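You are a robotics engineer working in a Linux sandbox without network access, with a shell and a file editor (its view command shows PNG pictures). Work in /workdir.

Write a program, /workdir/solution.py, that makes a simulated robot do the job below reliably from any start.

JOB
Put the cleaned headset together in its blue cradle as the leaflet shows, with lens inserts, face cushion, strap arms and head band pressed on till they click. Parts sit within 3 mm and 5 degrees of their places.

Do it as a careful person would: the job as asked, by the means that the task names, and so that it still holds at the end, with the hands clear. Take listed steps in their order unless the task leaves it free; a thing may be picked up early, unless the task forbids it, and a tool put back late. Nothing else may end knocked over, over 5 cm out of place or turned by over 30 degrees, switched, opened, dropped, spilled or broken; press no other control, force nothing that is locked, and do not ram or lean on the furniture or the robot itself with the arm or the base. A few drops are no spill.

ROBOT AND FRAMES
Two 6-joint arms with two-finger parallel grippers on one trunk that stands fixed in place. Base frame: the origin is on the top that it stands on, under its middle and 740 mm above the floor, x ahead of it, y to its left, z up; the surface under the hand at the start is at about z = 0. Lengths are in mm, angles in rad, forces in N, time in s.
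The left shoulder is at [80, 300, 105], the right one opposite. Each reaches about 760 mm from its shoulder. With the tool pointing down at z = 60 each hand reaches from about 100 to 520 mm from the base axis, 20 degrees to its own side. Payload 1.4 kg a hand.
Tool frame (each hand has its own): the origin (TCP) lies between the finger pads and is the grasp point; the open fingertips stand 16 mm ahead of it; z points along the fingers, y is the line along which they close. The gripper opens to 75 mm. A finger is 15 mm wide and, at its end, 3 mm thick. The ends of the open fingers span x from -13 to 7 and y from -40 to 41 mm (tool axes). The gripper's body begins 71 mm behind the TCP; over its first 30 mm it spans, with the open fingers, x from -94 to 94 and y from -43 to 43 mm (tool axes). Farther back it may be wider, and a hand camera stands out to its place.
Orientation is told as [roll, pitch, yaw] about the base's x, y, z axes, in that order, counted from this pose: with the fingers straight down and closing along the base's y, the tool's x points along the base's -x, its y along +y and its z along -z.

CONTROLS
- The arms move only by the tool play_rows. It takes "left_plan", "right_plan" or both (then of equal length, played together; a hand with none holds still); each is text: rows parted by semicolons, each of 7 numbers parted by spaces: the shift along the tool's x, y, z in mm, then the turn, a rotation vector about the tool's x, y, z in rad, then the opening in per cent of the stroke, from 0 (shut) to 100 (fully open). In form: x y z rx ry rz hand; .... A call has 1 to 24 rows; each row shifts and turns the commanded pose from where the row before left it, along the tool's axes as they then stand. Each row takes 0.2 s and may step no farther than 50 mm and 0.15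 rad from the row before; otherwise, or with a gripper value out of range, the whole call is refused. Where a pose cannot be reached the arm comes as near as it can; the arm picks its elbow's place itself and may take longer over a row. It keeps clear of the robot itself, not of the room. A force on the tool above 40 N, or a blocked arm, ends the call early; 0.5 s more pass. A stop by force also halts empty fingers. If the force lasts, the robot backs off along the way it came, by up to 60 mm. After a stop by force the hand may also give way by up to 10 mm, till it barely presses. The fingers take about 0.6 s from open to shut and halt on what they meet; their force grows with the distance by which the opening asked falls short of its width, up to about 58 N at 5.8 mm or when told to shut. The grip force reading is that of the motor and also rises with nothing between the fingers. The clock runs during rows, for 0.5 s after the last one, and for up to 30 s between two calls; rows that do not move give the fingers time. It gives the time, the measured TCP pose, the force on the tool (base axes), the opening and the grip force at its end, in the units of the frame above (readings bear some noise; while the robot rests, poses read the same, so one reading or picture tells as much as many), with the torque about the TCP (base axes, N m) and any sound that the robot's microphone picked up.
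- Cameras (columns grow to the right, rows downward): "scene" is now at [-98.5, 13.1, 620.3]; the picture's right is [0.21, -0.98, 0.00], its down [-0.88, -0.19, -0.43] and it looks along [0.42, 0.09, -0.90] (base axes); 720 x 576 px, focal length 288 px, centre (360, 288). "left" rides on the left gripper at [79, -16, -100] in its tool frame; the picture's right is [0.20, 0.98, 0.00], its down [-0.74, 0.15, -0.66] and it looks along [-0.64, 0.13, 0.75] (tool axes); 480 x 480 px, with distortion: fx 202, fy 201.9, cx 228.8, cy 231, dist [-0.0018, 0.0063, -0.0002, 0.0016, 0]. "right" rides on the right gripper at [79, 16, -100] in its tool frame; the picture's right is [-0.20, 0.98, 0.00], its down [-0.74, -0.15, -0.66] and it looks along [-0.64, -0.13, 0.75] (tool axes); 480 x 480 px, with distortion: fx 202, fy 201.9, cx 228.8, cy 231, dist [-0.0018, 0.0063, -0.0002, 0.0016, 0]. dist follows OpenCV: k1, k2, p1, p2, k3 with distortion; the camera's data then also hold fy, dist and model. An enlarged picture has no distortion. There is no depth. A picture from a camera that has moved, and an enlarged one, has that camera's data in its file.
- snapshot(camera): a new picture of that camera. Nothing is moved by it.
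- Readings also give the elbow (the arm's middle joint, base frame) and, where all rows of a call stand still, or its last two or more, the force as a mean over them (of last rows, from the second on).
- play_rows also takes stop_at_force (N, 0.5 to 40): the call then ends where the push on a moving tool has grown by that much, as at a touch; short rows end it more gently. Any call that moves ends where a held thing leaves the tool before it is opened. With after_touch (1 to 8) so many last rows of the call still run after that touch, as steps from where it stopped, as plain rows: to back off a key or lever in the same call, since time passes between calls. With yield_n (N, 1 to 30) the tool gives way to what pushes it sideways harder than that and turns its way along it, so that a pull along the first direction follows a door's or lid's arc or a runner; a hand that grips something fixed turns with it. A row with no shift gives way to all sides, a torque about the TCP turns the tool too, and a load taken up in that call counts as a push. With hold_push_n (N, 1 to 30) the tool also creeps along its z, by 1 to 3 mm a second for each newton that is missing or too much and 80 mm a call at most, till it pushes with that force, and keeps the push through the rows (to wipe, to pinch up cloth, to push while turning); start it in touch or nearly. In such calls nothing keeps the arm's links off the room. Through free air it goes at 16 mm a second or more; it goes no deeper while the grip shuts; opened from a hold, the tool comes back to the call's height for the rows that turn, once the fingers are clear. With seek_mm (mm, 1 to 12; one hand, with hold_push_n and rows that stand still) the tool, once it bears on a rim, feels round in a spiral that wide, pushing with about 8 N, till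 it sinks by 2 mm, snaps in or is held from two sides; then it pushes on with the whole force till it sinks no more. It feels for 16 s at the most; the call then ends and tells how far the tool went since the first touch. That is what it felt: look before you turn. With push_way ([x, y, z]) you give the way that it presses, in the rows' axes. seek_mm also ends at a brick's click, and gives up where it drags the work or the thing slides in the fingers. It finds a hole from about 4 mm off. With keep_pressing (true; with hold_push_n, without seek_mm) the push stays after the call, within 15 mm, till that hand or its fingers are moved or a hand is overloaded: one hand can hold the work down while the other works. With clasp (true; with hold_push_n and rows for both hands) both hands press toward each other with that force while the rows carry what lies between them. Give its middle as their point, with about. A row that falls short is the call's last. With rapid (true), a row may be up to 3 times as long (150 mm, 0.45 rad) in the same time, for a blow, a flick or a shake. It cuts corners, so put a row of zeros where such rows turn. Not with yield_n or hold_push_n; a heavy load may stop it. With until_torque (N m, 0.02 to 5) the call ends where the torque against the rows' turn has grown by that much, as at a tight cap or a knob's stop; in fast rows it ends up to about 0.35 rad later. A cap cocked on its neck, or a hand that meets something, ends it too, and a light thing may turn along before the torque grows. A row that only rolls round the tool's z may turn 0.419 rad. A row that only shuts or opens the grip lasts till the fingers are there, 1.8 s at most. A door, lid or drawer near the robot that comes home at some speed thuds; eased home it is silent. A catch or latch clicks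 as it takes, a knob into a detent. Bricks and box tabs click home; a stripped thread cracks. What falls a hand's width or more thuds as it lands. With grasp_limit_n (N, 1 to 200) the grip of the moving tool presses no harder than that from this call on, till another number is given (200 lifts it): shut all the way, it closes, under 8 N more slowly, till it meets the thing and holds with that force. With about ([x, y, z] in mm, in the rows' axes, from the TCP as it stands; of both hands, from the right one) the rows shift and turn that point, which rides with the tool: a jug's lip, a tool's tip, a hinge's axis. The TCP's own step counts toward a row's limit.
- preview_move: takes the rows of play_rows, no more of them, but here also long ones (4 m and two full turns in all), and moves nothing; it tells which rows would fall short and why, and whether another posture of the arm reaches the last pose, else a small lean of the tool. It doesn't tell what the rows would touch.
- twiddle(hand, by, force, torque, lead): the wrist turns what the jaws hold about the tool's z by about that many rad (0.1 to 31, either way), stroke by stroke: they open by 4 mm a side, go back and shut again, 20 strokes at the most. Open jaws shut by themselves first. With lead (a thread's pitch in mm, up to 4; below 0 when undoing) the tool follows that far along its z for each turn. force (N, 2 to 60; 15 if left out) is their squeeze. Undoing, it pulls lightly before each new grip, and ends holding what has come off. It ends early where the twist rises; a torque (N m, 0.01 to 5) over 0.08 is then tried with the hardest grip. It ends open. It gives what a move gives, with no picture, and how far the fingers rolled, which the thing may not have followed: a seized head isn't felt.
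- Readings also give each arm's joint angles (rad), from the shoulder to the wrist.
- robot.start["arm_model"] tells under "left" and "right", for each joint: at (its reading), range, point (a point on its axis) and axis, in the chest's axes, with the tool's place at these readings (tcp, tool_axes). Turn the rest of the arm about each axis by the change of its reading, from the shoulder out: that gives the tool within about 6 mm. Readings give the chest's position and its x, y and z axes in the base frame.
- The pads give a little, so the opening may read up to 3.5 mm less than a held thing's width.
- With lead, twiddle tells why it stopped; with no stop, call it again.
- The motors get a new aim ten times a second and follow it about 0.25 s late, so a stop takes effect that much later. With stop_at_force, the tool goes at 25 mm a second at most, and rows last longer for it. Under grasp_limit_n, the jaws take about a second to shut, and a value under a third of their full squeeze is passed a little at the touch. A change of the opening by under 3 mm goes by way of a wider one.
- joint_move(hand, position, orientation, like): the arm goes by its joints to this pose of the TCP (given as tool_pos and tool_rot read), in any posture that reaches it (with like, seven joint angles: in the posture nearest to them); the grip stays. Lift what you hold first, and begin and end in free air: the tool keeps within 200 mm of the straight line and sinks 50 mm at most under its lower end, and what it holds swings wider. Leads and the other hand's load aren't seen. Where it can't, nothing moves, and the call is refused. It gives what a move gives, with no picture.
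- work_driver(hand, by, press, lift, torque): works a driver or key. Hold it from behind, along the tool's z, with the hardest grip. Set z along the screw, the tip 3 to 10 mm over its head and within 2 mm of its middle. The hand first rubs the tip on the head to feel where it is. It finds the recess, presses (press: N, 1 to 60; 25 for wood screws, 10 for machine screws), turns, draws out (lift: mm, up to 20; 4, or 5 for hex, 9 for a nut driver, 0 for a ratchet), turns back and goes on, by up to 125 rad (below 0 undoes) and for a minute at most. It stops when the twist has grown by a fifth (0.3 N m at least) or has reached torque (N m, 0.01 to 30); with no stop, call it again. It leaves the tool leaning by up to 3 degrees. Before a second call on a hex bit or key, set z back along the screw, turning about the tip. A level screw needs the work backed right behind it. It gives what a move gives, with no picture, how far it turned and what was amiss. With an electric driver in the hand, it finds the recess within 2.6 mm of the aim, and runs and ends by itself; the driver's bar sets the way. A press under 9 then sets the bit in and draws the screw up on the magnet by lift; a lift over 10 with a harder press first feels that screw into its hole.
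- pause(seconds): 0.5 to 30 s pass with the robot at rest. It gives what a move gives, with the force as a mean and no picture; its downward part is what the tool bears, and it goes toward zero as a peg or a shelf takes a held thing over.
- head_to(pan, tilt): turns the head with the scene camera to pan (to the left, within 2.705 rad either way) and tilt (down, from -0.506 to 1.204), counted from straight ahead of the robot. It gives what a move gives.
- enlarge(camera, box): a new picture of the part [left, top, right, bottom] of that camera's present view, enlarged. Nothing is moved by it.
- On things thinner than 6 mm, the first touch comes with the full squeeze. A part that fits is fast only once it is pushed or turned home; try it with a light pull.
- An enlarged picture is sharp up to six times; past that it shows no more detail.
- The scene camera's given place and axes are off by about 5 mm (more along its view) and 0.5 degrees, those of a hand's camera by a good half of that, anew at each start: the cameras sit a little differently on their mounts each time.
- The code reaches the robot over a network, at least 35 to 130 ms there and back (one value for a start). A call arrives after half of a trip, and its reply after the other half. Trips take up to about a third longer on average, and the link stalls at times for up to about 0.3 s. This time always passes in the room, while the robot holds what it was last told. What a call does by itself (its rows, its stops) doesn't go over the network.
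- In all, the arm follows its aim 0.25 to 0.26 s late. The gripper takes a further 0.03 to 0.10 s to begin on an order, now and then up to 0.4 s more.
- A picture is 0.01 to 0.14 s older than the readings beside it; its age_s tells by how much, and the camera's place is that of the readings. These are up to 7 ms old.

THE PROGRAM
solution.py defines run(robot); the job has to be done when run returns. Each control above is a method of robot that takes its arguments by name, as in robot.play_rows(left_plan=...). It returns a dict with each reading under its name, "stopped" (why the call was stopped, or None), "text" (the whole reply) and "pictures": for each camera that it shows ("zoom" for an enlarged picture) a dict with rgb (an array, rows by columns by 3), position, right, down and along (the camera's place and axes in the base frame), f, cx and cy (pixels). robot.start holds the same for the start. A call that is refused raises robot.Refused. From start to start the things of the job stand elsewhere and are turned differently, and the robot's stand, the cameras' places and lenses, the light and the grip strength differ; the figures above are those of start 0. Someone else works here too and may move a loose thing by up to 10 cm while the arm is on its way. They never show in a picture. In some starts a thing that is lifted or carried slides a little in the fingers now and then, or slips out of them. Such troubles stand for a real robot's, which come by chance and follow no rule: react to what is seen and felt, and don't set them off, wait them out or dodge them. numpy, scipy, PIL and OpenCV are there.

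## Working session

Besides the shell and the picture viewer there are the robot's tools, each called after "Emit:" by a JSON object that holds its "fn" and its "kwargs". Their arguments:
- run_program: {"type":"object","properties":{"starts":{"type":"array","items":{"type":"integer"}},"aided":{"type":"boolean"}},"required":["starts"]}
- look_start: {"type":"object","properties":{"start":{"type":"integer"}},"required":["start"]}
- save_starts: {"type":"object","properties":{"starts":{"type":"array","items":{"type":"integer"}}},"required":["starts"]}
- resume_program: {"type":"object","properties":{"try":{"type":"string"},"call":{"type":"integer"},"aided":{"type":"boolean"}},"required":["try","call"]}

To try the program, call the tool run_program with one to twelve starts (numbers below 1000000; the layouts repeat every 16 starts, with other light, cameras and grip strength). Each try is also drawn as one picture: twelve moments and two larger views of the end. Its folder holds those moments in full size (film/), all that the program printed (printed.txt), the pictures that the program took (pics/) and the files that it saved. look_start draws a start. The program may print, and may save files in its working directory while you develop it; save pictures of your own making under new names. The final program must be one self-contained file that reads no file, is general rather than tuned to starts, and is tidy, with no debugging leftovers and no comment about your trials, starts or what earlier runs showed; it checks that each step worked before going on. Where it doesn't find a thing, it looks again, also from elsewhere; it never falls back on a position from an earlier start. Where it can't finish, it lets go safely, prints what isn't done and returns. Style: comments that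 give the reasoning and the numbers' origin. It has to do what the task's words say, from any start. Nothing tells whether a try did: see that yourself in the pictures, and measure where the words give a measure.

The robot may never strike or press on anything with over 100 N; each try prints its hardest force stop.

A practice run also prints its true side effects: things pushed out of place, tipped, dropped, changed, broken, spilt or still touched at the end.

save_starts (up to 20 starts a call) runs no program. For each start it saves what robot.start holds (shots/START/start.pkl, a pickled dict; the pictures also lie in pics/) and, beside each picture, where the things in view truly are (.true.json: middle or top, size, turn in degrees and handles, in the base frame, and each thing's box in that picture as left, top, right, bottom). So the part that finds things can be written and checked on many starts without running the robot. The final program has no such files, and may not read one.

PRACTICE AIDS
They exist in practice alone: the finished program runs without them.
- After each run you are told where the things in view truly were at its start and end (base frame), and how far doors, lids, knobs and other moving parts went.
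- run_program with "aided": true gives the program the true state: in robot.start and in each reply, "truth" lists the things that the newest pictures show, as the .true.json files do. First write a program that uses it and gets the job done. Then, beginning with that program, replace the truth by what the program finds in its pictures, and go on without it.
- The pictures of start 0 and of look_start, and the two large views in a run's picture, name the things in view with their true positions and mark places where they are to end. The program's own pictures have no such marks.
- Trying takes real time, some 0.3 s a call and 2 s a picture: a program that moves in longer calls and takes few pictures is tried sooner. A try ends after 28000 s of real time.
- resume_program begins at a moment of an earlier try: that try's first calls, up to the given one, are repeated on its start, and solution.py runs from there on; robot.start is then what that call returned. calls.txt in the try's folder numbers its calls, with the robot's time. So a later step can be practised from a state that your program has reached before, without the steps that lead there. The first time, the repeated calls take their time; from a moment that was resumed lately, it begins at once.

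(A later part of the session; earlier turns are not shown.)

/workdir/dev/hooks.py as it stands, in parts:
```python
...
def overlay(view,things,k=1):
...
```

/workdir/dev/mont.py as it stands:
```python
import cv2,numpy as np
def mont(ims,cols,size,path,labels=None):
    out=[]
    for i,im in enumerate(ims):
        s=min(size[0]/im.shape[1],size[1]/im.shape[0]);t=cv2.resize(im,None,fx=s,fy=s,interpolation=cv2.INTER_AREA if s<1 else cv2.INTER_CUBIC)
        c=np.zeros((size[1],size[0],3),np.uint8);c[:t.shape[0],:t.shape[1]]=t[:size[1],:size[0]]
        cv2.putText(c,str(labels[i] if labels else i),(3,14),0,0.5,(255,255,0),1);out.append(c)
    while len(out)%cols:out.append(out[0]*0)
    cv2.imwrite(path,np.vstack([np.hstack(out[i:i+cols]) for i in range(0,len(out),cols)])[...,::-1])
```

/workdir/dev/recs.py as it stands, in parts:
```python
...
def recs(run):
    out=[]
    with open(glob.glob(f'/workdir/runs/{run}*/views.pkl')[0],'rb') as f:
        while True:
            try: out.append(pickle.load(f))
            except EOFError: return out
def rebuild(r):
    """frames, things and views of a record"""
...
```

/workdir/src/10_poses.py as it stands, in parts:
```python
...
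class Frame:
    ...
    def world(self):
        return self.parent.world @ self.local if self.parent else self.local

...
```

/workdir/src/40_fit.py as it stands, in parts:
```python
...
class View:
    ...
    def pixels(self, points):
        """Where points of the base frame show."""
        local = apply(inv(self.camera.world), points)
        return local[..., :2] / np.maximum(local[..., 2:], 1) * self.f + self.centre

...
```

```bash
cd /workdir && cat dev/hooks.py dev/m.py dev/lib.py dev/recs.py; sed -n 100,260p runs/013_start10/printed.txt | cut -c1-220
```

```text
# ===== development hooks
import pickle, time, os, builtins
np.set_printoptions(precision=1,suppress=True,linewidth=200)
DBG=dict(n=0,job=None,t0=time.time())
def overlay(view,things,k=1):
    im=cv2.resize((255*(view.rgb/255.)**0.7).astype(np.uint8),None,fx=k,fy=k,interpolation=cv2.INTER_CUBIC)
    for th in things:
        p,n=view.outline(th)
        if not len(p): continue
        px=view.pixels(apply(th.world,p));off,_=view.edges_across(px,n,3)
        for u,r in zip(px,np.abs(off).min(1)):
            cv2.circle(im,tuple(int(v*16) for v in u*k-0.5),10,(0,255,0) if r<1.2 else (255,0,0),-1,cv2.LINE_AA,4)
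    return im
def tw(T): t=twist(T);return np.r_[t[:3],np.degrees(t[3:])]
def frames_of(sc):
    d=dict(head=sc.head,cradle=sc.cradle,visor=sc.visor,leaflet=sc.leaflet,rack=sc.rack)
    for i,p in enumerate(sc.parts): d[f'p{i}']=p
    for a in sc.arms: d[a.side]=a.tool;d[a.side+'cam']=a.camera;d[a.side+'grip']=a.gripper
    return d
def record(tag,pairs):
    sc=DBG['job'].scene;F=frames_of(sc);N={id(f):k for k,f in F.items()};views=list(dict.fromkeys(v for v,t in pairs));ids=[]
    for v in views:
        DBG['n']+=1;ids.append(DBG['n'])
        cv2.imwrite(f"o{DBG['n']:03d}.jpg",overlay(v,[t for u,t in pairs if u is v])[...,::-1],[1,85])
    with open('views.pkl','ab') as f: pickle.dump(dict(n=ids[0],tag=tag,local={k:f.local for k,f in F.items()},parent={k:N.get(id(f.parent)) for k,f in F.items()},headgiven=sc.head.parent.local,known=[N[id(t)] for t in sc.known],
        arms={a.side:dict(motors=inverse(a.side,a.read_pose()),cmd=inverse(a.side,a.command),width=a.reading('width'),bias=a.bias) for a in sc.arms},
        views=[dict(png=cv2.imencode('.jpg',v.rgb,[1,97])[1],f=v.f,cx=v.centre[0],cy=v.centre[1],cam=N[id(v.camera)],spheres=v.spheres,things=[N.get(id(t)) for t in v.things],fitted=[N.get(id(t)) for u,t in pairs if u is v]) for v in views]),f)
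    return ids
def clock(): return max(a.reply['clock'] for a in DBG['job'].scene.arms)
_init=Job.__init__
def init(self,robot): _init(self,robot);DBG['job']=self
Job.__init__=init
_fine=Fit.fine
def fine(self,pairs):
    _fine(self,pairs);DBG['fits'].append((self,pairs));return self
Fit.fine=fine;DBG['fits']=[]
def shares(fit,pairs):
    views=list(dict.fromkeys(v for v,t in pairs));things=list(dict.fromkeys(t for v,t in pairs))
    return ' '.join(t.name.split()[-1][:3]+'/'.join('%d'%(100*fit.share([t],v)) for v in views if (v,t) in fit.found) for t in things)
def wrap(cls,name,report):
    old=getattr(cls,name)
    def new(self,*a,**k):
        n0=len(DBG['fits']);pre=report(self,a,None,None,None);res='FAIL'
        try:
            res=old(self,*a,**k);return res
        finally:
            report(self,a,DBG['fits'][n0:],pre,res)
            if name!='feel' or len(a)<2: del DBG['fits'][n0:]
    setattr(cls,name,new)
def r_sight(sc,a,fits,pre,res):
    arm=a[0]
    if fits is None: return arm.tool.local,arm.held.local if arm.held else None
    if not fits: return
    fit,pairs=fits[-1]
    print('  sight' if len(a)>2 else '  feel',record('sight',pairs),'FAIL' if res=='FAIL' else '',len(fits),shares(fit,pairs),'|',tw(inv(pre[0])@arm.tool.local),tw(pose(-PAD)@arm.held.local@inv(pre[1])@pose(PAD)) if arm.held else '')
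def r_feel(sc,a,fits,pre,res):
    if len(a)<2 or res=='FAIL' or fits is None: return r_sight(sc,a,fits,pre,res)
def r_confirm(sc,a,fits,pre,res):
    if fits is None: return
    eye,thing,guesses,doubt=a
    if not fits: print('  confirm',thing.name,'hidden',guesses[0][:2,3]);return
    if res<=GOOD: keep=thing.local;thing.local=guesses[0]
    print('  confirm',record('confirm',fits[-1][1]),eye.side if eye else 'head',thing.name,[int(100*f.share([t for v,t in p])) for f,p in fits],tw(thing.world)[[0,1,2,5]],'from guess %.0f'%norm(thing.world[:2,3]-guesses[0][:2,3]))
    if res<=GOOD: thing.local=keep
def r_plain(sc,a,fits,pre,res):
    if fits: print('  fit',record('plain',fits[-1][1]),shares(*fits[-1]),tw(inv(fits[-1][0].before[0])@fits[-1][0].frames[0].local))
wrap(Scene,'sight',r_sight);wrap(Scene,'feel',r_feel);wrap(Scene,'confirm',r_confirm);wrap(Scene,'calibrate',r_plain);wrap(Scene,'find_leaflet',r_plain)
def r_look(sc,a,fits,pre,res):
    if fits is None: print(' look_round',a[0].side if a[0] else 'head','for',[t.name for t in sc.missing()])
wrap(Scene,'look_round',r_look)
def r_plan(pl,a,fits,pre,res):
    if fits is not None and res!='FAIL':
        part,arm,grasp,place=res
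        print('==',part.name,tw(part.world)[[0,1,5]],arm.side,'w',grasp.width,'lean %.0f'%np.degrees(np.arccos(-(part.world@grasp.tool)[2,2])),'seat' if place in part.seats else 'STOP',tw(place.world)[[0,1,2,5]],'t',clock(),'real %.0f'%(time.time()-DBG['t0']))
wrap(Planner,'plan',r_plan)
def r_pick(job,a,fits,pre,res):
    if fits is not None and a[0].held: print(' held',a[0].reading('width'),'off plan',tw(pose(-PAD)@a[1].local@a[2].tool@pose(PAD)))
wrap(Job,'pick',r_pick)
def r_step(tag):
    def rep(job,a,fits,pre,res):
        if fits is not None and a[0].held: print(' '+tag,'FAIL' if res=='FAIL' else '','off',tw(inv(a[1].world)@a[0].held.world),'F',a[0].reading('force'),'clicks',a[0].clicks,'t',clock())
    return rep
for nm in ('fit_on','press','set_down'): wrap(Job,nm,r_step(nm))
_miss=Job.miss
def miss(self,arm,goal): r=_miss(self,arm,goal);print('   miss %.1f %.1f'%r,'F',arm.reading('force'));return r
Job.miss=miss
_take=Arm.take_in
def take_in(self,r):
    _take(self,r)
    for k,v in r.items():
        if not k.startswith(('left','right','chest','head pan','stopped in','stops so')) and k not in('clock','text','truth','pictures') and v: print('  >>',r['clock'],k,v)
    for l in r['text'].split('\n'):
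        if l.split(':')[0] not in r: print('  >>text',l)
Arm.take_in=take_in
import sys,glob,cv2
sys.path.insert(0,'/workdir/dev')
from mont import mont
run=glob.glob(f'/workdir/runs/{sys.argv[1]}*')[0];ids=[]
for a in sys.argv[2].split(','):
    p=a.split('-');ids+=list(range(int(p[0]),int(p[-1])+1))
cols=int(sys.argv[3]) if len(sys.argv)>3 else 4;sz=int(sys.argv[4]) if len(sys.argv)>4 else 400
mont([cv2.imread(f'{run}/o{i:03d}.jpg')[...,::-1] for i in ids],cols,(sz,sz),'/workdir/pics/v.png',ids)
import glob,pickle,json,sys,time
for _f in sorted(glob.glob('/workdir/src/*.py')): exec(compile(open(_f).read(),_f,'exec'))
sys.path.insert(0,'/workdir/dev')
from mont import mont
np.set_printoptions(precision=2,suppress=True,linewidth=200)
def start(n): return pickle.load(open(f'/workdir/shots/{n}/start.pkl','rb'))
def truth(n):
    out={}
    for f in glob.glob(f'/workdir/shots/{n}/pics/*.true.json'):
        for t in json.load(open(f))['things']: out[t['name'],tuple(t['centre'])]=t
    return list(out.values())
def TP(t): return pose([*t['centre'][:2],t['foot_top_z'][0] if t['name']=='strap arm' else 0],np.radians(t['yaw'])*Z)
def overlay(view,things,k=1.5):
    im=cv2.resize((255*(view.rgb/255.)**0.7).astype(np.uint8),None,fx=k,fy=k,interpolation=cv2.INTER_CUBIC)
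    for th in things:
        p,n=view.outline(th)
        if not len(p): continue
        px=view.pixels(apply(th.world,p));off,_=view.edges_across(px,n,3)
        for u,r in zip(px,np.abs(off).min(1)):
            cv2.circle(im,tuple(int(v*16) for v in u*k-0.5),14,(0,255,0) if r<1.2 else (255,0,0),-1,cv2.LINE_AA,4)
    return im
exec(open('/workdir/dev/lib.py').read())
def recs(run):
    out=[]
    with open(glob.glob(f'/workdir/runs/{run}*/views.pkl')[0],'rb') as f:
        while True:
            try: out.append(pickle.load(f))
            except EOFError: return out
def rebuild(r):
    """frames, things and views of a record"""
    F=dict(head=Frame(np.eye(4),Frame(r['headgiven'])),cradle=Thing('cradle',cradle_shape()),visor=Thing('visor',visor_shape()),leaflet=Thing('leaflet',leaflet_shape()),rack=Thing('rack',rack_shape()))
    for i,p in enumerate(make_parts()):F[f'p{i}']=p
    for s in SIDES: F[s]=Frame(np.eye(4));F[s+'cam']=Frame(np.eye(4));F[s+'grip']=Thing('gripper',gripper_shape(r['arms'][s]['width']))
    for k,f in F.items():
        f.local=r['local'][k]
        if k!='head': f.parent=F.get(r['parent'][k])
    V=[]
    for v in r['views']:
        w=View(dict(rgb=cv2.imdecode(v['png'],1),f=v['f'],cx=v['cx'],cy=v['cy']),F[v['cam']],[F[t] for t in v['things']],v['spheres']);w.fitted=[F[t] for t in v['fitted']];V.append(w)
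    return F,V
  sight [84]  2 cra93 vis75 fra86 ins88 ins92 cus86 | [-0.  -0.5  0.1  0.1  0.3  0. ] [-0.1 -0.  -0.4  0.3 -0.1 -0. ]
  sight [85, 86]  2 cra94/93 vis81/72 fra76/96 ins86/78 ins88/75 cus78/94 | [ 0.6  0.   1.2  0.1  0.2 -0.1] [ 0.2  0.3  0.6 -0.3 -0.   0.4]
   miss 0.4 7.6 F [1.0, 1.3, -3.3]
  sight [87, 88]  2 cra91/95 vis83/72 fra91/97 ins90/76 ins83/72 cus83/96 | [-0.6 -0.2 -0.7 -0.1  0.2  0.1] [ 0.   0.   0.2  0.3 -0.   0.1]
   miss 0.9 1.9 F [6.8, 7.4, 3.8]
 fit_on  off [ 0.4 -0.3  1.6  0.  -0.2 -0.4] F [6.8, 7.4, 3.8] clicks 0 t 294.2
  >> 296.5 heard snap
 press  off [-0.  -0.1  0.5  0.3 -0.2 -0.4] F [7.8, 9.7, 7.3] clicks 1 t 296.5
  confirm [89] head head band [92] [ 369.9 -351.4   -0.   -26.6] from guess 0
  confirm [90] head strap arm [89] [ 315.4 -164.1    8.   -63.8] from guess 0
  confirm [91] head strap arm [90] [ 340.4 -214.3    8.   -63.9] from guess 0
== strap arm [ 340.4 -214.3  -63.9] right w 6 lean 28 seat [309.5 -43.5  23.  -89.7] t 311.1 real 320
  sight [92]  1 arm89 arm90 blo52 | [ 2.  -6.3 -4.9  0.2  0.6  0.1] 
  sight [93]  1 arm93 arm87 blo46 | [ 0.8  0.6  0.6 -0.2 -0.   0.1] 
  sight [94]  1 arm98 arm91 blo49 | [ 0.4  0.2  0.4 -0.  -0.1 -0. ] 
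  feel [95]  1 arm97 | [0. 0. 0. 0. 0. 0.] [-0.3 -0.6 -0.4 -0.2  0.   0.1]
 held 5.2 off plan [ 0.6 -0.3 -0.8 -0.1  0.2  0. ]
  sight [96]  2 cra97 vis90 arm97 cus85 fra94 ins93 ins89 blo92 arm92 | [ 4.5  4.4 -1.1  0.2 -0.5 -0.7] [-0.1  0.1 -0.2 -0.1  0.1 -0.3]
  sight [97]  2 cra97 vis95 arm96 cus94 fra100 ins91 ins87 blo81 arm94 | [-0.9 -0.1  0.5  0.1 -0.1  0.2] [ 0.  -0.1  0.  -0.  -0.  -0.1]
  sight [98]  2 cra100 vis77 cus92 fra94 ins91 ins90 blo81 arm94 | [-1.7 -0.1  1.8 -0.3  0.4  0.2] [ 0.   0.1  0.2  0.1 -0.  -0.2]
  sight [99, 100]  2 cra100/92 vis79/75 cus90/98 fra91/93 ins91/91 ins93/94 blo86 arm96/0 | [ 0.3 -0.2  0.4  0.1  0.2 -0.1] [0.  0.1 0.  0.  1.2 0.2]
   miss 3.2 31.8 F [2.7, 2.9, 1.9]
  sight [101, 102]  2 cra100/92 vis80/73 cus90/98 fra93/95 ins92/90 ins91/94 blo90 arm94/0 | [ 0.2 -0.   0.2  0.   0.2  0.1] [-0.1 -0.1  0.2 -0.  -1.1 -0.3]
   miss 2.2 31.9 F [0.9, 1.8, 1.8]
  sight [103, 104]  2 cra100/92 vis82/72 cus94/98 fra93/96 ins93/89 ins93/95 blo80 arm94/0 | [-0.7 -0.8 -0.1  0.1  0.   0.1] [-0.1 -0.   0.1 -0.  -0.  -0.1]
   miss 1.5 33.3 F [-2.4, -2.3, -1.5]
  sight [105, 106]  2 cra100/93 vis82/72 cus96/98 fra97/96 ins92/89 ins94/95 blo80 arm89/0 | [-0.4 -0.4  0.1  0.   0.   0.1] [-0.   0.   0.1  0.1  0.  -0. ]
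   miss 0.7 33.3 F [-1.1, -0.4, 0.1]
  sight [107, 108]  2 cra100/94 vis78/73 cus94/98 fra88/95 ins94/88 ins94/92 blo86 arm96/0 | [-0.2 -0.2  0.7  0.2  0.1  0. ] [-0.  -0.1  0.   0.1 -0.1  0.2]
   miss 1.7 21.7 F [5.9, 4.6, 4.2]
  sight [109, 110]  2 cra92/94 vis77/76 cus89/98 fra89/94 ins93/88 ins94/92 blo87 arm94/0 | [-0.  -0.2 -0.1 -0.  -0.1  0.1] [-0.1 -0.   0.2  0.1 -0.1  0.2]
   miss 2.5 -0.6 F [3.9, 6.4, 3.5]
 fit_on FAIL off [ 0.4  2.5 -0.6  0.2 -0.1 -0.4] F [3.9, 6.4, 3.5] clicks 0 t 381.3
the strap arm did not slip on
  sight [111]  2 cra97 vis94 arm97 cus80 fra0 ins96 ins91 blo85 arm93 | [-0.8 -0.3 -0.4 -0.   0.   0. ] [-0.  -0.2 -0.  -0.4  0.3  0.2]
  sight [112]  2 cra97 vis95 arm100 cus93 fra100 ins91 ins87 blo88 arm95 | [-0.3  0.9  1.   0.   0.2  0.3] [ 0.   0.1 -0.   0.1  0.  -0.2]
  sight [113]  2 cra100 vis79 cus87 fra92 ins91 ins92 blo95 arm96 | [-0.4 -0.6  0.9 -0.1  0.3  0.2] [-0.  -0.   0.1  0.   0.1 -0.2]
  sight [114, 115]  2 cra100/94 vis79/75 cus92/98 fra95/93 ins95/90 ins93/94 blo96 arm95/0 | [-0.4 -0.4  0.5  0.1  0.1  0. ] [-0.   0.1  0.1  0.  -0.  -0.1]
   miss 0.9 33.1 F [0.3, 0.7, 3.1]
  sight [116, 117]  2 cra100/94 vis79/75 cus95/98 fra90/94 ins93/91 ins91/94 blo81 arm94/0 | [-0.2 -0.3  0.4  0.   0.1 -0.1] [-0.1 -0.   0.1  0.   0.1  0.1]
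   miss 0.6 32.3 F [0.3, 0.7, 2.0]
  sight [118, 119]  2 cra100/93 vis79/74 cus93/98 fra89/95 ins95/88 ins93/93 blo91 arm98/0 | [-0.6 -0.6  0.6  0.2  0.1  0. ] [-0.  -0.   0.1  0.1 -0.1  0.1]
   miss 2.3 21.8 F [4.5, 6.8, 4.5]
  sight [120, 121]  2 cra89/94 vis79/77 cus88/98 fra90/93 ins96/90 ins94/93 blo84 arm94/0 | [-0.2 -0.4  0.2  0.1 -0.   0.1] [-0.  -0.   0.1  0.1  0.1  0.1]
   miss 2.3 -0.8 F [4.2, 6.4, 3.0]
 fit_on  off [ 0.5  2.3 -0.8 -0.   0.2 -0.6] F [4.2, 6.4, 3.0] clicks 0 t 415.6
  >> 417.8 heard snap
 press  off [ 0.9  1.8 -2.4 -0.2  0.  -0.5] F [3.7, 4.4, 3.9] clicks 1 t 417.8
  confirm [122] head head band [92] [ 370.1 -351.6   -0.   -26.6] from guess 0
  confirm [123] head strap arm [90] [ 316.1 -163.6    8.   -62.1] from guess 1
== strap arm [ 316.1 -163.6  -62.1] left w 22 lean 35 seat [309.4 139.5  23.2 -89.9] t 430.9 real 447
  sight [124]  1 ban55 arm91 blo47 | [ 2.2  0.1  2.6 -0.1  0.6  0.2] 
  sight [125]  1 ban91 arm91 blo46 | [-0.1 -1.5 -0.3 -0.   0.1  0.3] 
  sight [126]  1 ban91 arm90 blo43 | [-0.4 -0.3 -0.7  0.1  0.1 -0. ] 
  feel [127]  1 arm94 | [0. 0. 0. 0. 0. 0.] [-0.3  1.1 -0.8  0.2 -1.2 -0.3]
 held 20.7 off plan [ 3.3  0.3  1.2  0.8 -0.7  0.2]
  sight [128]  2 cra88 vis80 ban87 arm0 cus90 fra100 ins95 ins96 blo0 arm88 | [-0.3 -2.6  2.   0.2  0.1  0.4] [ 0.4  0.  -0.7  0.2 -0.1  0.1]
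  sight [129]  2 cra87 vis83 ban87 arm0 cus89 fra100 ins88 ins96 blo0 arm87 | [-0.1  0.6 -0.5 -0.1 -0.2 -0.1] [ 0.5 -0.6 -0.9 -0.4 -0.3  0.1]
  sight [130]  2 cra88 vis78 ban91 arm0 cus82 fra95 ins0 ins0 blo0 arm94 | [ 0.9  2.  -1.7 -0.3 -0.  -0.3] [ 0.5  0.1 -0.8  0.2 -0.3  0.1]
  sight [131, 132]  2 cra90/91 vis79/75 ban93 arm0/92 cus84/95 fra97/96 ins0/80 ins0/90 blo0 arm96/24 | [ 0.3  0.1  0.1  0.1  0.1 -0. ] [-0.8  0.1  1.5  0.3  2.5 -0. ]
   miss 4.1 32.4 F [-1.5, -0.1, -1.4]
  sight [133, 134]  2 cra88/94 vis77/74 ban88 arm0/94 cus85/96 fra98/95 ins0/77 ins0/90 blo0 arm91/37 | [-0.3  0.2 -0.   0.1  0.   0. ] [-0.2  0.   0.3 -0.2 -0.9 -0. ]
   miss 2.0 33.1 F [-3.1, 1.2, -2.9]
  sight [135, 136]  2 cra88/93 vis78/75 ban89 arm0/91 cus85/95 fra97/96 ins0/80 ins0/90 blo0 arm94/96 | [-0.3 -0.1  0.3  0.   0.  -0.1] [-0.  -0.   0.1 -0.2 -0.9 -0.1]
   miss 2.8 33.1 F [-2.7, 1.4, -2.9]
  sight [137, 138]  2 cra87/92 vis80/73 ban91 arm0/93 cus82/96 fra98/96 ins0/77 ins0/90 blo0 arm95/27 | [-0.2 -0.3  0.4  0.1  0.   0.1] [-0.3  0.   0.4  0.5  2.5  0.1]
   miss 4.6 33.2 F [1.4, -0.5, 0.1]
  sight [139, 140]  2 cra89/93 vis81/74 ban84 arm0/90 cus91/95 fra94/96 ins0/81 ins0/90 blo0 arm94/39 | [ 0.  -0.6  0.5  0.2  0.1  0.1] [-0.1  0.   0.3 -0.1 -0.2  0. ]
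   miss 3.6 21.4 F [5.2, -1.8, 3.4]
 fit_on FAIL off [-3.5 -1.  21.4 -0.3  0.7 -0.1] F [5.2, -1.8, 3.4] clicks 0 t 507.4
the strap arm did not slip on
  sight [141]  2 cra83 vis84 ban90 arm73 cus90 fra98 ins91 ins94 blo0 arm90 | [-0.6 -0.9 -0.4 -0.1  0.   0. ] [-0.5  0.3  1.   0.1 -1.7 -0.1]
  sight [142]  2 cra85 vis83 ban96 arm0 cus88 fra99 ins92 ins96 blo0 arm91 | [ 1.2  2.3 -0.6 -0.3 -0.2 -0.2] [ 0.7 -0.4 -1.2 -0.2 -0.4  0.3]
  sight [143]  2 cra88 vis81 ban91 arm0 cus81 fra98 ins0 ins0 blo0 arm94 | [ 0.2  0.8 -1.1 -0.   0.  -0.1] [ 0.9 -0.  -1.7 -0.1 -0.5 -0.1]
  sight [144, 145]  2 cra87/92 vis82/72 ban88 arm0/94 cus84/96 fra97/97 ins0/82 ins0/89 blo0 arm92/18 | [-0.1  0.4  0.   0.1  0.  -0. ] [-0.9  0.1  1.6  0.2  3.4 -0.3]
   miss 4.8 33.3 F [-2.0, 0.8, -2.3]
  sight [146, 147]  2 cra85/93 vis80/75 ban91 arm0/92 cus86/95 fra93/97 ins0/76 ins0/90 blo0 arm89/41 | [-1.  -0.6  0.8  0.2  0.   0.1] [-0.3  0.1  0.5 -0.  -0.4  0.1]
   miss 1.9 33.0 F [-1.4, 1.1, -1.8]
  sight [148, 149]  2 cra85/93 vis79/77 ban88 arm0/91 cus85/95 fra98/96 ins0/78 ins0/91 blo0 arm91/41 | [-0.1  0.4 -0.2 -0.  -0.  -0. ] [ 0.2 -0.  -0.2  0.  -0.4  0.1]
   miss 1.8 33.2 F [-2.2, 1.0, -1.9]
  sight [150, 151]  2 cra85/92 vis82/75 ban91 arm0/93 cus85/96 fra97/97 ins0/77 ins0/90 blo0 arm87/30 | [ 0.3 -0.3  0.3  0.1  0.1  0. ] [-0.6 -0.   1.1  0.1  2.8  0. ]
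   miss 4.6 33.0 F [-1.6, -0.7, -1.4]
  sight [152, 153]  2 cra88/92 vis84/76 ban88 arm0/92 cus91/96 fra98/96 ins0/84 ins0/90 blo0 arm86/36 | [ 0.1 -0.2  0.4  0.1 -0.  -0.1] [-0.   0.  -0.1  0.  -0.5 -0. ]
   miss 3.6 28.2 F [4.1, -1.3, 5.6]
 fit_on FAIL off [-3.2 -1.7 28.2 -0.1 -0.   0.5] F [4.1, -1.3, 5.6] clicks 0 t 559.7
the strap arm did not slip on
  sight [154]  2 cra84 vis88 ban89 arm65 cus89 fra97 ins92 ins97 blo0 arm89 | [-0.2 -0.6  0.  -0.  -0.   0. ] [-0.1 -0.1  0.8 -0.2 -3.7  0.2]
  sight [155]  2 cra84 vis80 ban91 arm0 cus89 fra99 ins93 ins97 blo0 arm91 | [ 1.4  2.3 -0.9 -0.3 -0.2 -0.2] [ 0.8  0.  -1.5  0.1 -0.5  0.1]
  sight [156]  2 cra86 vis80 ban91 arm0 cus81 fra98 ins0 ins0 blo0 arm94 | [-0.4  1.2 -1.  -0.1  0.  -0.1] [ 0.4 -0.  -0.9  0.1  0.8 -0. ]
  sight [157, 158]  2 cra86/92 vis82/77 ban93 arm0/94 cus82/95 fra98/96 ins0/77 ins0/90 blo0 arm94/34 | [ 0.1  0.1  0.3  0.1  0.1 -0. ] [-0.8  0.2  1.3  0.3  2.7 -0.1]
   miss 4.1 32.3 F [0.3, -0.3, 0.0]
  sight [159, 160]  2 cra86/93 vis79/78 ban89 arm0/92 cus86/94 fra96/98 ins0/78 ins0/90 blo0 arm93/42 | [-0.  -0.1  0.3  0.1  0.  -0.1] [ 0.3 -0.1 -0.3 -0.3 -1.2 -0.2]
   miss 2.1 32.9 F [3.3, -1.0, 0.9]
  sight [161, 162]  2 cra84/93 vis78/77 ban86 arm0/92 cus85/95 fra94/97 ins0/78 ins0/90 blo0 arm93/41 | [-0.9 -0.4  0.5  0.2 -0.   0.1] [ 0.2  0.  -0.3 -0.1 -0.8 -0. ]
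   miss 1.8 33.2 F [2.0, -0.4, -0.3]
  sight [163, 164]  2 cra86/91 vis79/77 ban97 arm0/93 cus84/96 fra95/97 ins0/77 ins0/90 blo0 arm89/26 | [-0.2  0.   0.  -0.  -0.  -0. ] [-0.7 -0.   1.1  0.2  3.2 -0. ]
   miss 4.7 33.1 F [1.4, -1.3, 0.3]
  sight [165, 166]  2 cra87/93 vis83/75 ban85 arm0/90 cus92/96 fra96/96 ins0/83 ins0/89 blo0 arm88/38 | [ 0.5 -0.1  0.1  0.   0.  -0.1] [ 0.4  0.  -0.5 -0.  -2.   0. ]
   miss 3.7 27.4 F [3.7, 0.9, 6.6]
 fit_on FAIL off [-3.1 -2.  27.4  0.1 -1.   0.4] F [3.7, 0.9, 6.6] clicks 0 t 611.3
the strap arm did not slip on
  sight [167]  2 cra84 vis85 ban94 arm0 cus91 fra96 ins91 ins94 blo0 arm90 | [-0.3 -0.2  0.2 -0.   0.  -0. ] [-0.3 -0.   0.8 -0.1 -2.3  0. ]
  sight [168]  2 cra83 vis84 ban93 arm0 cus89 fra98 ins92 ins96 blo0 arm90 | [ 1.3  2.1 -1.1 -0.4 -0.2 -0.2] [ 0.8 -0.2 -1.5 -0.  -0.5  0.3]
  sight [169]  2 cra88 vis83 ban87 arm0 cus83 fra97 ins0 ins0 blo0 arm93 | [ 0.2  0.8 -0.6  0.1  0.  -0.1] [ 0.8  0.1 -1.4  0.  -0.4 -0. ]
  sight [170, 171]  2 cra87/93 vis80/75 ban91 arm0/95 cus83/95 fra95/96 ins0/83 ins0/87 blo0 arm97/95 | [-0.7  0.1  0.3  0.2  0.1 -0. ] [-0.6  0.1  1.  -0.1  0.3 -0.2]
   miss 1.3 23.8 F [-0.8, 0.2, -0.6]
  sight [172, 173]  2 cra90/91 vis77/76 ban87 arm0/95 cus80/95 fra95/97 ins0/83 ins0/87 blo0 arm93/19 | [ 0.4  0.4 -0.3 -0.1 -0.  -0.1] [-0.  -0.1  0.1  0.2  1.8  0. ]
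   miss 4.2 23.7 F [0.2, 0.8, -0.1]
  sight [174, 175]  2 cra87/92 vis80/78 ban90 arm0/91 cus85/95 fra97/97 ins0/79 ins0/88 blo0 arm88/26 | [ 0.1 -0.2  0.6  0.1  0.1  0. ] [-0.6  0.   1.1 -0.1  2.4 -0.2]
   miss 3.8 23.0 F [1.1, -0.3, -1.8]
  sight [176, 177]  2 cra84/93 vis77/77 ban88 arm0/94 cus87/95 fra96/96 ins0/80 ins0/87 blo0 arm90/39 | [-0.8 -0.6  0.1  0.1  0.   0.2] [ 0.   0.1  0.1  0.1 -1.1  0.2]
   miss 1.6 24.8 F [-2.5, 0.1, -1.3]
  sight [178, 179]  2 cra86/93 vis81/75 ban81 arm0/93 cus90/96 fra97/93 ins0/83 ins0/91 blo0 arm90/36 | [ 0.2  0.4  0.3  0.1 -0.1  0.1] [ 0.2 -0.1 -0.5 -0.1 -0.7  0.1]
   miss 3.1 19.8 F [4.5, -0.4, 6.1]
 fit_on FAIL off [ 2.9 -1.  19.8  0.3 -1.7 -0.1] F [4.5, -0.4, 6.1] clicks 0 t 655.5
the strap arm did not slip on
  sight [180]  2 cra82 vis93 ban88 arm0 cus90 fra96 ins94 ins94 blo0 arm84 | [-0.3 -0.1 -0.2 -0.   0.1  0. ] [-0.3 -0.2  0.9 -0.2 -1.7  0. ]
  sight [181]  2 cra85 vis87 ban96 arm0 cus88 fra100 ins93 ins97 blo0 arm91 | [ 1.4  2.2 -0.9 -0.3 -0.3 -0.2] [ 0.7 -0.  -1.2 -0.  -0.4  0.1]
  sight [182]  2 cra87 vis82 ban92 arm0 cus78 fra98 ins0 ins0 blo0 arm95 | [ 0.1  0.5 -0.6 -0.   0.1 -0.2] [ 0.7  0.1 -1.3  0.1 -0.4  0. ]
  sight [183, 184]  2 cra86/93 vis77/74 ban90 arm0/89 cus82/96 fra95/95 ins0/83 ins0/88 blo0 arm93/20 | [-0.1  0.5 -0.3  0.  -0.  -0. ] [-0.7  0.1  1.3  0.4  2.9 -0.1]
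   miss 4.2 23.6 F [-2.5, 2.3, -2.0]
  sight [185, 186]  2 cra86/93 vis80/75 ban93 arm0/93 cus86/96 fra97/95 ins0/77 ins0/88 blo0 arm93/46 | [-0.8 -1.   1.1  0.3  0.   0.1] [-0.3  0.1  0.6 -0.2 -0.3 -0.1]
   miss 2.4 23.5 F [-1.2, 0.1, -2.4]
  sight [187, 188]  2 cra89/94 vis80/77 ban90 arm0/93 cus87/96 fra98/96 ins0/77 ins0/89 blo0 arm95/38 | [ 0.1  0.3  0.1  0.  -0.1  0.1] [ 0.2 -0.  -0.3  0.1 -0.7  0.3]
   miss 1.8 24.1 F [1.9, -0.4, 0.6]
  sight [189, 190]  2 cra88/91 vis76/74 ban93 arm0/93 cus83/96 fra95/95 ins0/77 ins0/85 blo0 arm92/25 | [ 0.2  0.2  0.1 -0.   0.1 -0. ] [-0.7  0.   1.1  0.3  3.   0.1]
   miss 4.7 24.0 F [2.7, 0.4, 0.3]
  sight [191, 192]  2 cra87/91 vis85/75 ban83 arm0/93 cus89/96 fra98/96 ins0/84 ins0/89 blo0 arm87/33 | [-0.2 -0.2  0.1 -0.  -0.1 -0.1] [-0.2 -0.   0.5 -0.   0.3 -0. ]
   miss 3.4 19.1 F [3.2, -1.3, 6.9]
 fit_on FAIL off [-3.1 -1.5 19.1  0.2  0.4  0.7] F [3.2, -1.3, 6.9] clicks 0 t 700.3
the strap arm did not slip on
Not fitted: strap arm, head band
```

```bash
cd /workdir && python3 dev/m.py 013 131-138 4 480
```

```text
(no output)
```

View /workdir/pics/v.png

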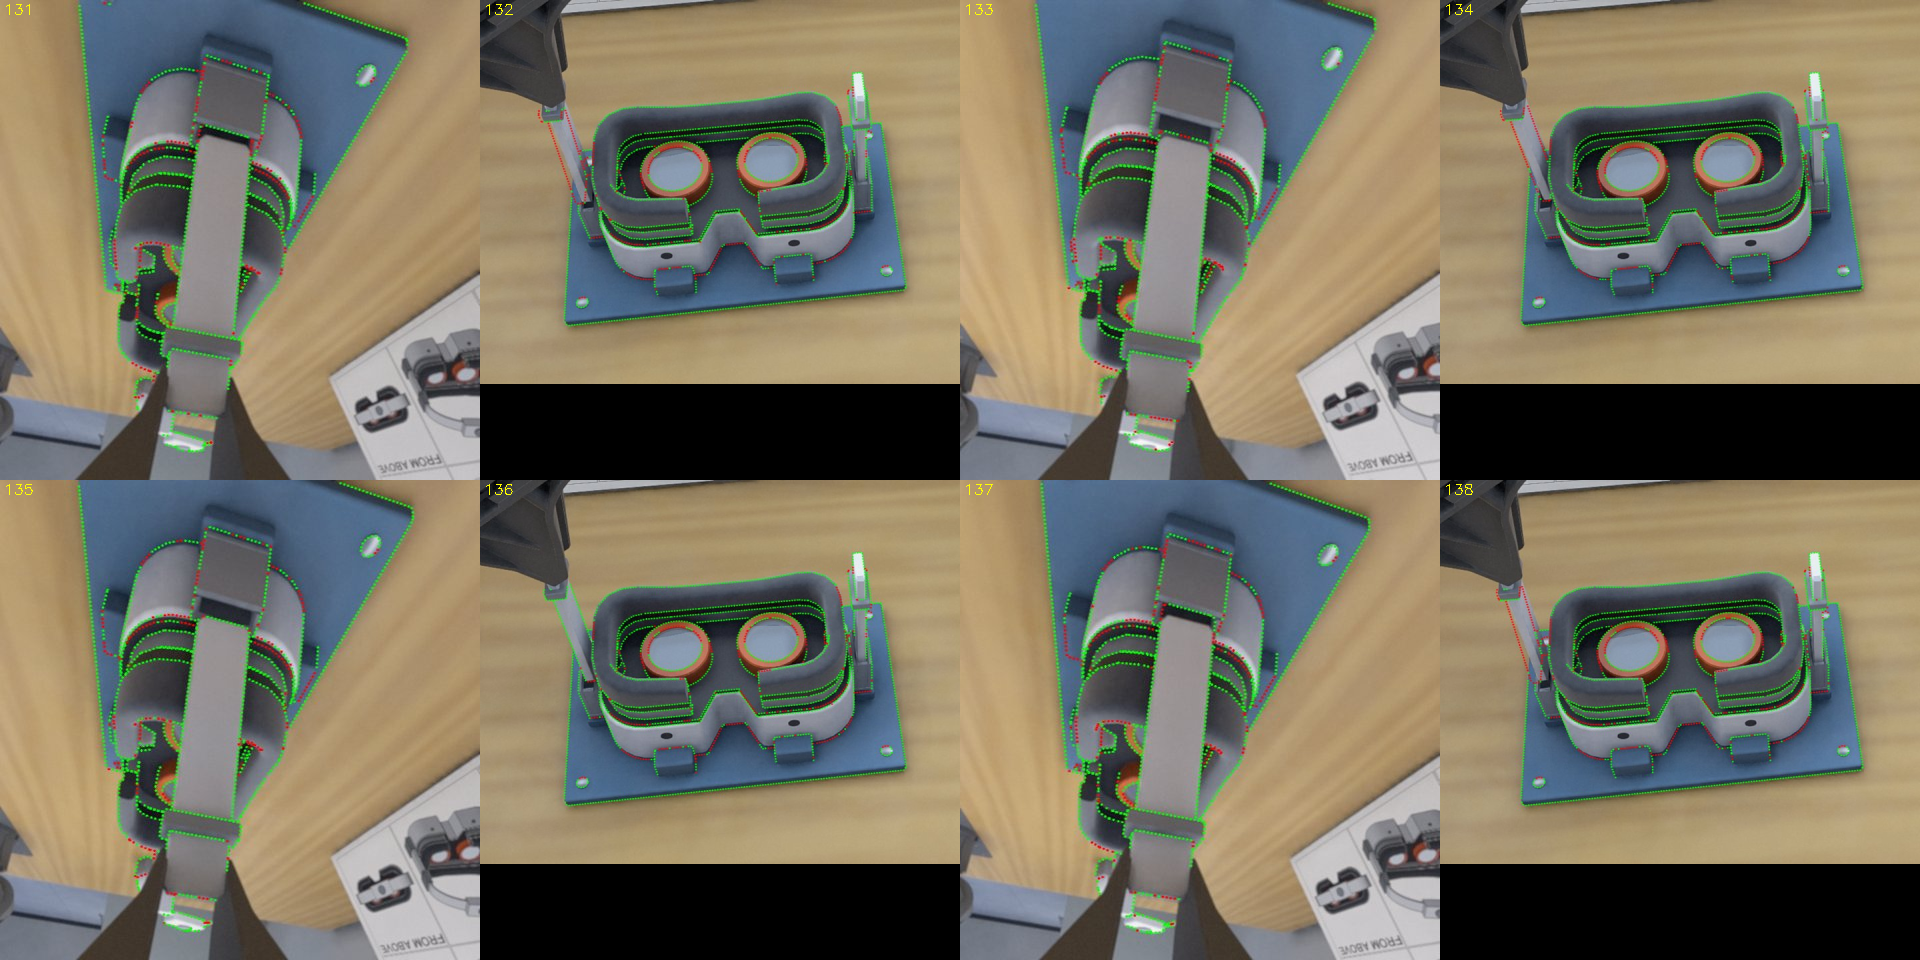

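```bash
cd /workdir && sed -i 's/enumerate(make_parts())/enumerate(make_parts(F["visor"]))/' dev/recs.py && cat dev/refit.py && cat > /tmp/a.py <<'E'
exec(open('/workdir/dev/recs.py').read())
R={r['n']:r for r in recs('013')}
ims=[];ids=[]
for n in (99,101,105,107,131,135,137,139):
    F,V=rebuild(R[n]);v=V[0]
    held=[f for k,f in F.items() if k.startswith('p') and f.parent in (F['left'],F['right'])][0]
    c=v.pixels(held.world[:3,3]);k=5
    x0,y0=np.clip((c-50).astype(int),0,380)
    im=overlay(v,v.fitted,k)[y0*k:(y0+100)*k,x0*k:(x0+100)*k]
    ims.append(im);ids.append(n)
mont(ims,4,(480,480),'/workdir/pics/v.png',ids)
E
python3 /tmp/a.py
```

```text
exec(open('/workdir/dev/recs.py').read())
def refit(cases,target,maker,p,rounds=4):
    """cases: list of (views+things pairs, free dict factory). Gauss-Newton over shape parameters with poses eliminated."""
    names=list(p);x=np.array([p[k] for k in names],float)
    for it in range(rounds):
        H=np.eye(len(x))*0.5;g=np.zeros(len(x));sh=[]
        base=maker(**dict(zip(names,x)));dm=[maker(**dict(zip(names,x+0.1*e))).vertices for e in np.eye(len(x))]
        tree=cKDTree(base.vertices)
        for pairs,free,T in cases:
            T.mesh=base;fit=Fit(free()).fine(pairs);sh.append(fit.share([T]))
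            A=[];B=[];r=[];w=[]
            for v,t in pairs:
                pts,n=v.outline(t)
                if not len(pts):continue
                px=v.pixels(apply(t.world,pts));off,c=v.edges_across(px,n,4 if it<2 else 3);tol=2 if it<2 else 1
                W=c/(c+.15)/(1+(off/tol)**2)**2;b=np.arange(len(pts)),W.argmax(1)
                S=np.zeros((len(pts),len(x)))
                if t is T:
                    e=base.vertices[base.edges];d=e[:,1]-e[:,0];u=np.clip(((pts[:,None]-e[None,:,0])*d).sum(-1)/(d*d).sum(-1),0,1)
                    k=norm(e[None,:,0]+u[...,None]*d-pts[:,None]).argmin(1);u=u[np.arange(len(k)),k][:,None]
                    for j,V in enumerate(dm):
                        q=V[base.edges[k,0]]*(1-u)+V[base.edges[k,1]]*u
                        S[:,j]=((v.pixels(apply(t.world,q))-px)*n).sum(1)/0.1
                A.append(fit.slopes(v,t,pts,n));B.append(S);r.append(off[b]);w.append(W[b]*.5)
            A,B,r,w=np.vstack(A),np.vstack(B),np.concatenate(r),np.concatenate(w)
            M=np.linalg.inv(A.T*w@A+np.eye(A.shape[1]));C=B.T*w@A
            H+=B.T*w@B-C@M@C.T;g+=B.T*w@r
        x=x+np.linalg.solve(H,g);print(np.round(np.mean(sh),3),{k:round(v,2) for k,v in zip(names,x)})
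    return dict(zip(names,x))
```

View /workdir/pics/v.png

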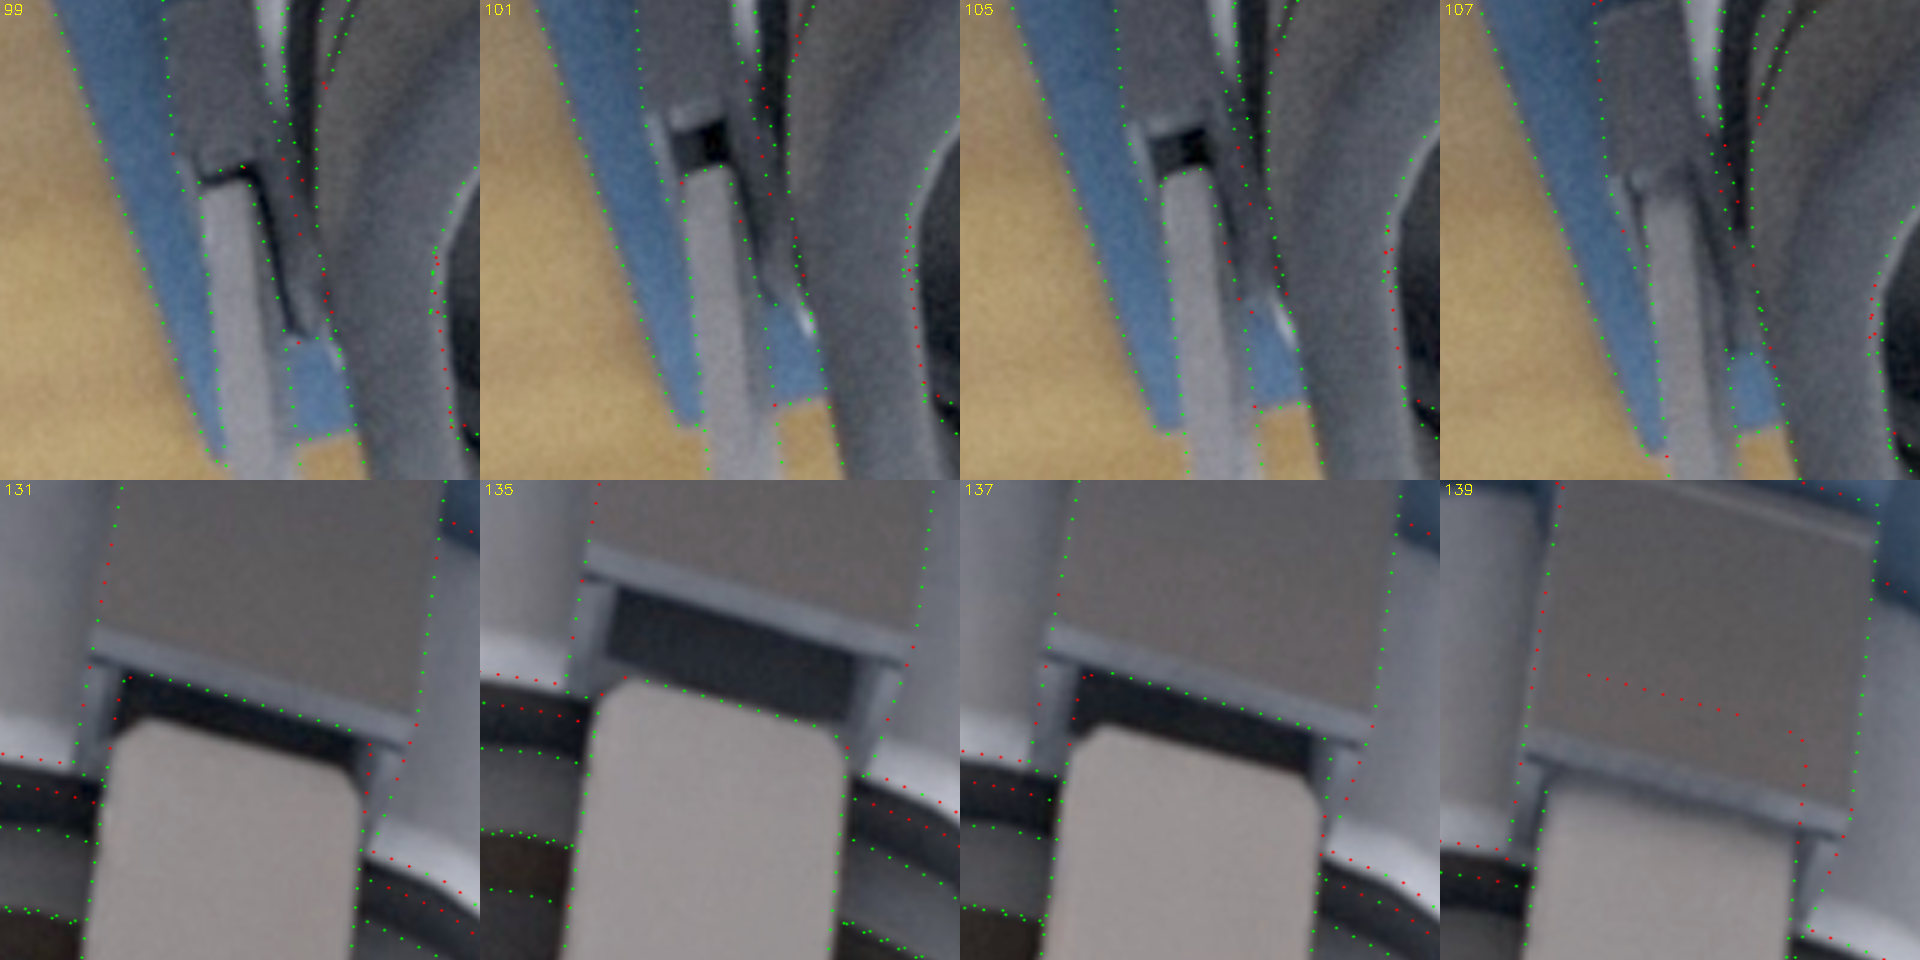

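```bash
cd /workdir && sed -n 1,30p runs/013_start10/printed.txt | cut -c1-170; python3 dev/m.py 013 92-95,124-127 4 480
```

```text
  fit [1] gri98 [ 0.8  1.  -0.5 -0.   0.1  0.1]
  fit [2] gri100 [-0.4  1.2 -0.2 -0.  -0.   0. ]
 look_round head for ['cradle', 'head band', 'strap arm', 'strap arm', 'face cushion', 'spacer frame', 'lens insert', 'lens insert']
  confirm [3] head cradle [91, 76] [309.1  48.1  -0.  -89.7] from guess 4
  fit [4] lea96 [ 0.4 26.5 -0.  -0.   0.   0. ]
  confirm [5] head head band [92] [ 369.9 -351.4   -0.   -26.6] from guess 8
  confirm [6] head strap arm [58, 80, 78, 34, 59, 48] [ 315.5 -164.2    8.   -63.9] from guess 9
  confirm [7] head strap arm [56, 75, 73, 31, 57, 49] [ 340.3 -214.4    8.   -63.9] from guess 7
  confirm [8] head face cushion [99, 84] [ 435.2 -171.2    0.   -87.9] from guess 1
  confirm [9] head spacer frame [93, 80] [ 407.8  299.4    0.  -101.1] from guess 4
  confirm [10] head lens insert [98] [459.9 117.2  -0.  151.6] from guess 1
  confirm [11] head lens insert [96] [188.7 182.3  -0.  151.7] from guess 2
  confirm [12] head slotted block [91] [ 328.3 -189.4   -0.   -63.6] from guess 0
  sight [13]  1 cra86 vis84 ban0 arm89 arm0 cus79 ins98 ins83 blo88 | [ 6.  -0.8  1.4  0.6  1.7 -0.4] 
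  sight [14]  1 cra90 vis83 fra95 ins88 | [-1.4  3.2 -3.2  1.  -2.7 -2.5] 
  confirm [15] head head band [93] [ 369.9 -351.4   -0.   -26.6] from guess 1
  confirm [16] head strap arm [89] [ 315.3 -164.1    8.   -63.7] from guess 1
  confirm [17] head strap arm [90] [ 340.3 -214.4    8.   -63.5] from guess 0
  confirm [18] head face cushion [99] [ 435.1 -171.2    0.   -87.9] from guess 1
  confirm [19] head spacer frame [93] [ 407.8  299.4    0.1 -101. ] from guess 1
  confirm [20] head lens insert [97] [460.1 117.1  -0.  150.5] from guess 1
  confirm [21] head lens insert [93] [188.7 182.4  -0.  155.6] from guess 1
== lens insert [188.7 182.4 155.6] left w 46 lean 0 seat [313.4  16.   53.1 -89.7] t 39.9 real 45
  sight [22]  1 ins91 | [-2.  -1.4 -2.8 -0.3 -0.3  0.2] 
  sight [23]  1 ins89 | [-0.   0.  -0.  -0.2 -0.2  0.1] 
  sight [24]  1 ins89 | [-0.   0.   0.2 -0.   0.   0. ] 
  feel [25]  1 ins75 | [0. 0. 0. 0. 0. 0.] [ 0.2  1.2 -0.3 -0.3 -0.1 -0.2]
 held 44.4 off plan [-0.1  0.3 -0.5  0.  -0.3 -0. ]
  sight [26]  2 cra91 vis92 cus100 fra0 ins0 ins100 | [-3.7 -1.3  1.1 -0.7 -0.2 -0.3] [ 0.1  0.   0.2 -0.1  0.8 -0. ]
  sight [27]  2 cra96 vis91 fra0 ins0 ins85 | [ 0.3 -0.1 -0.9  0.   0.3 -0.2] [-0.2  0.   0.6  0.2  0.8  0.1]
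```

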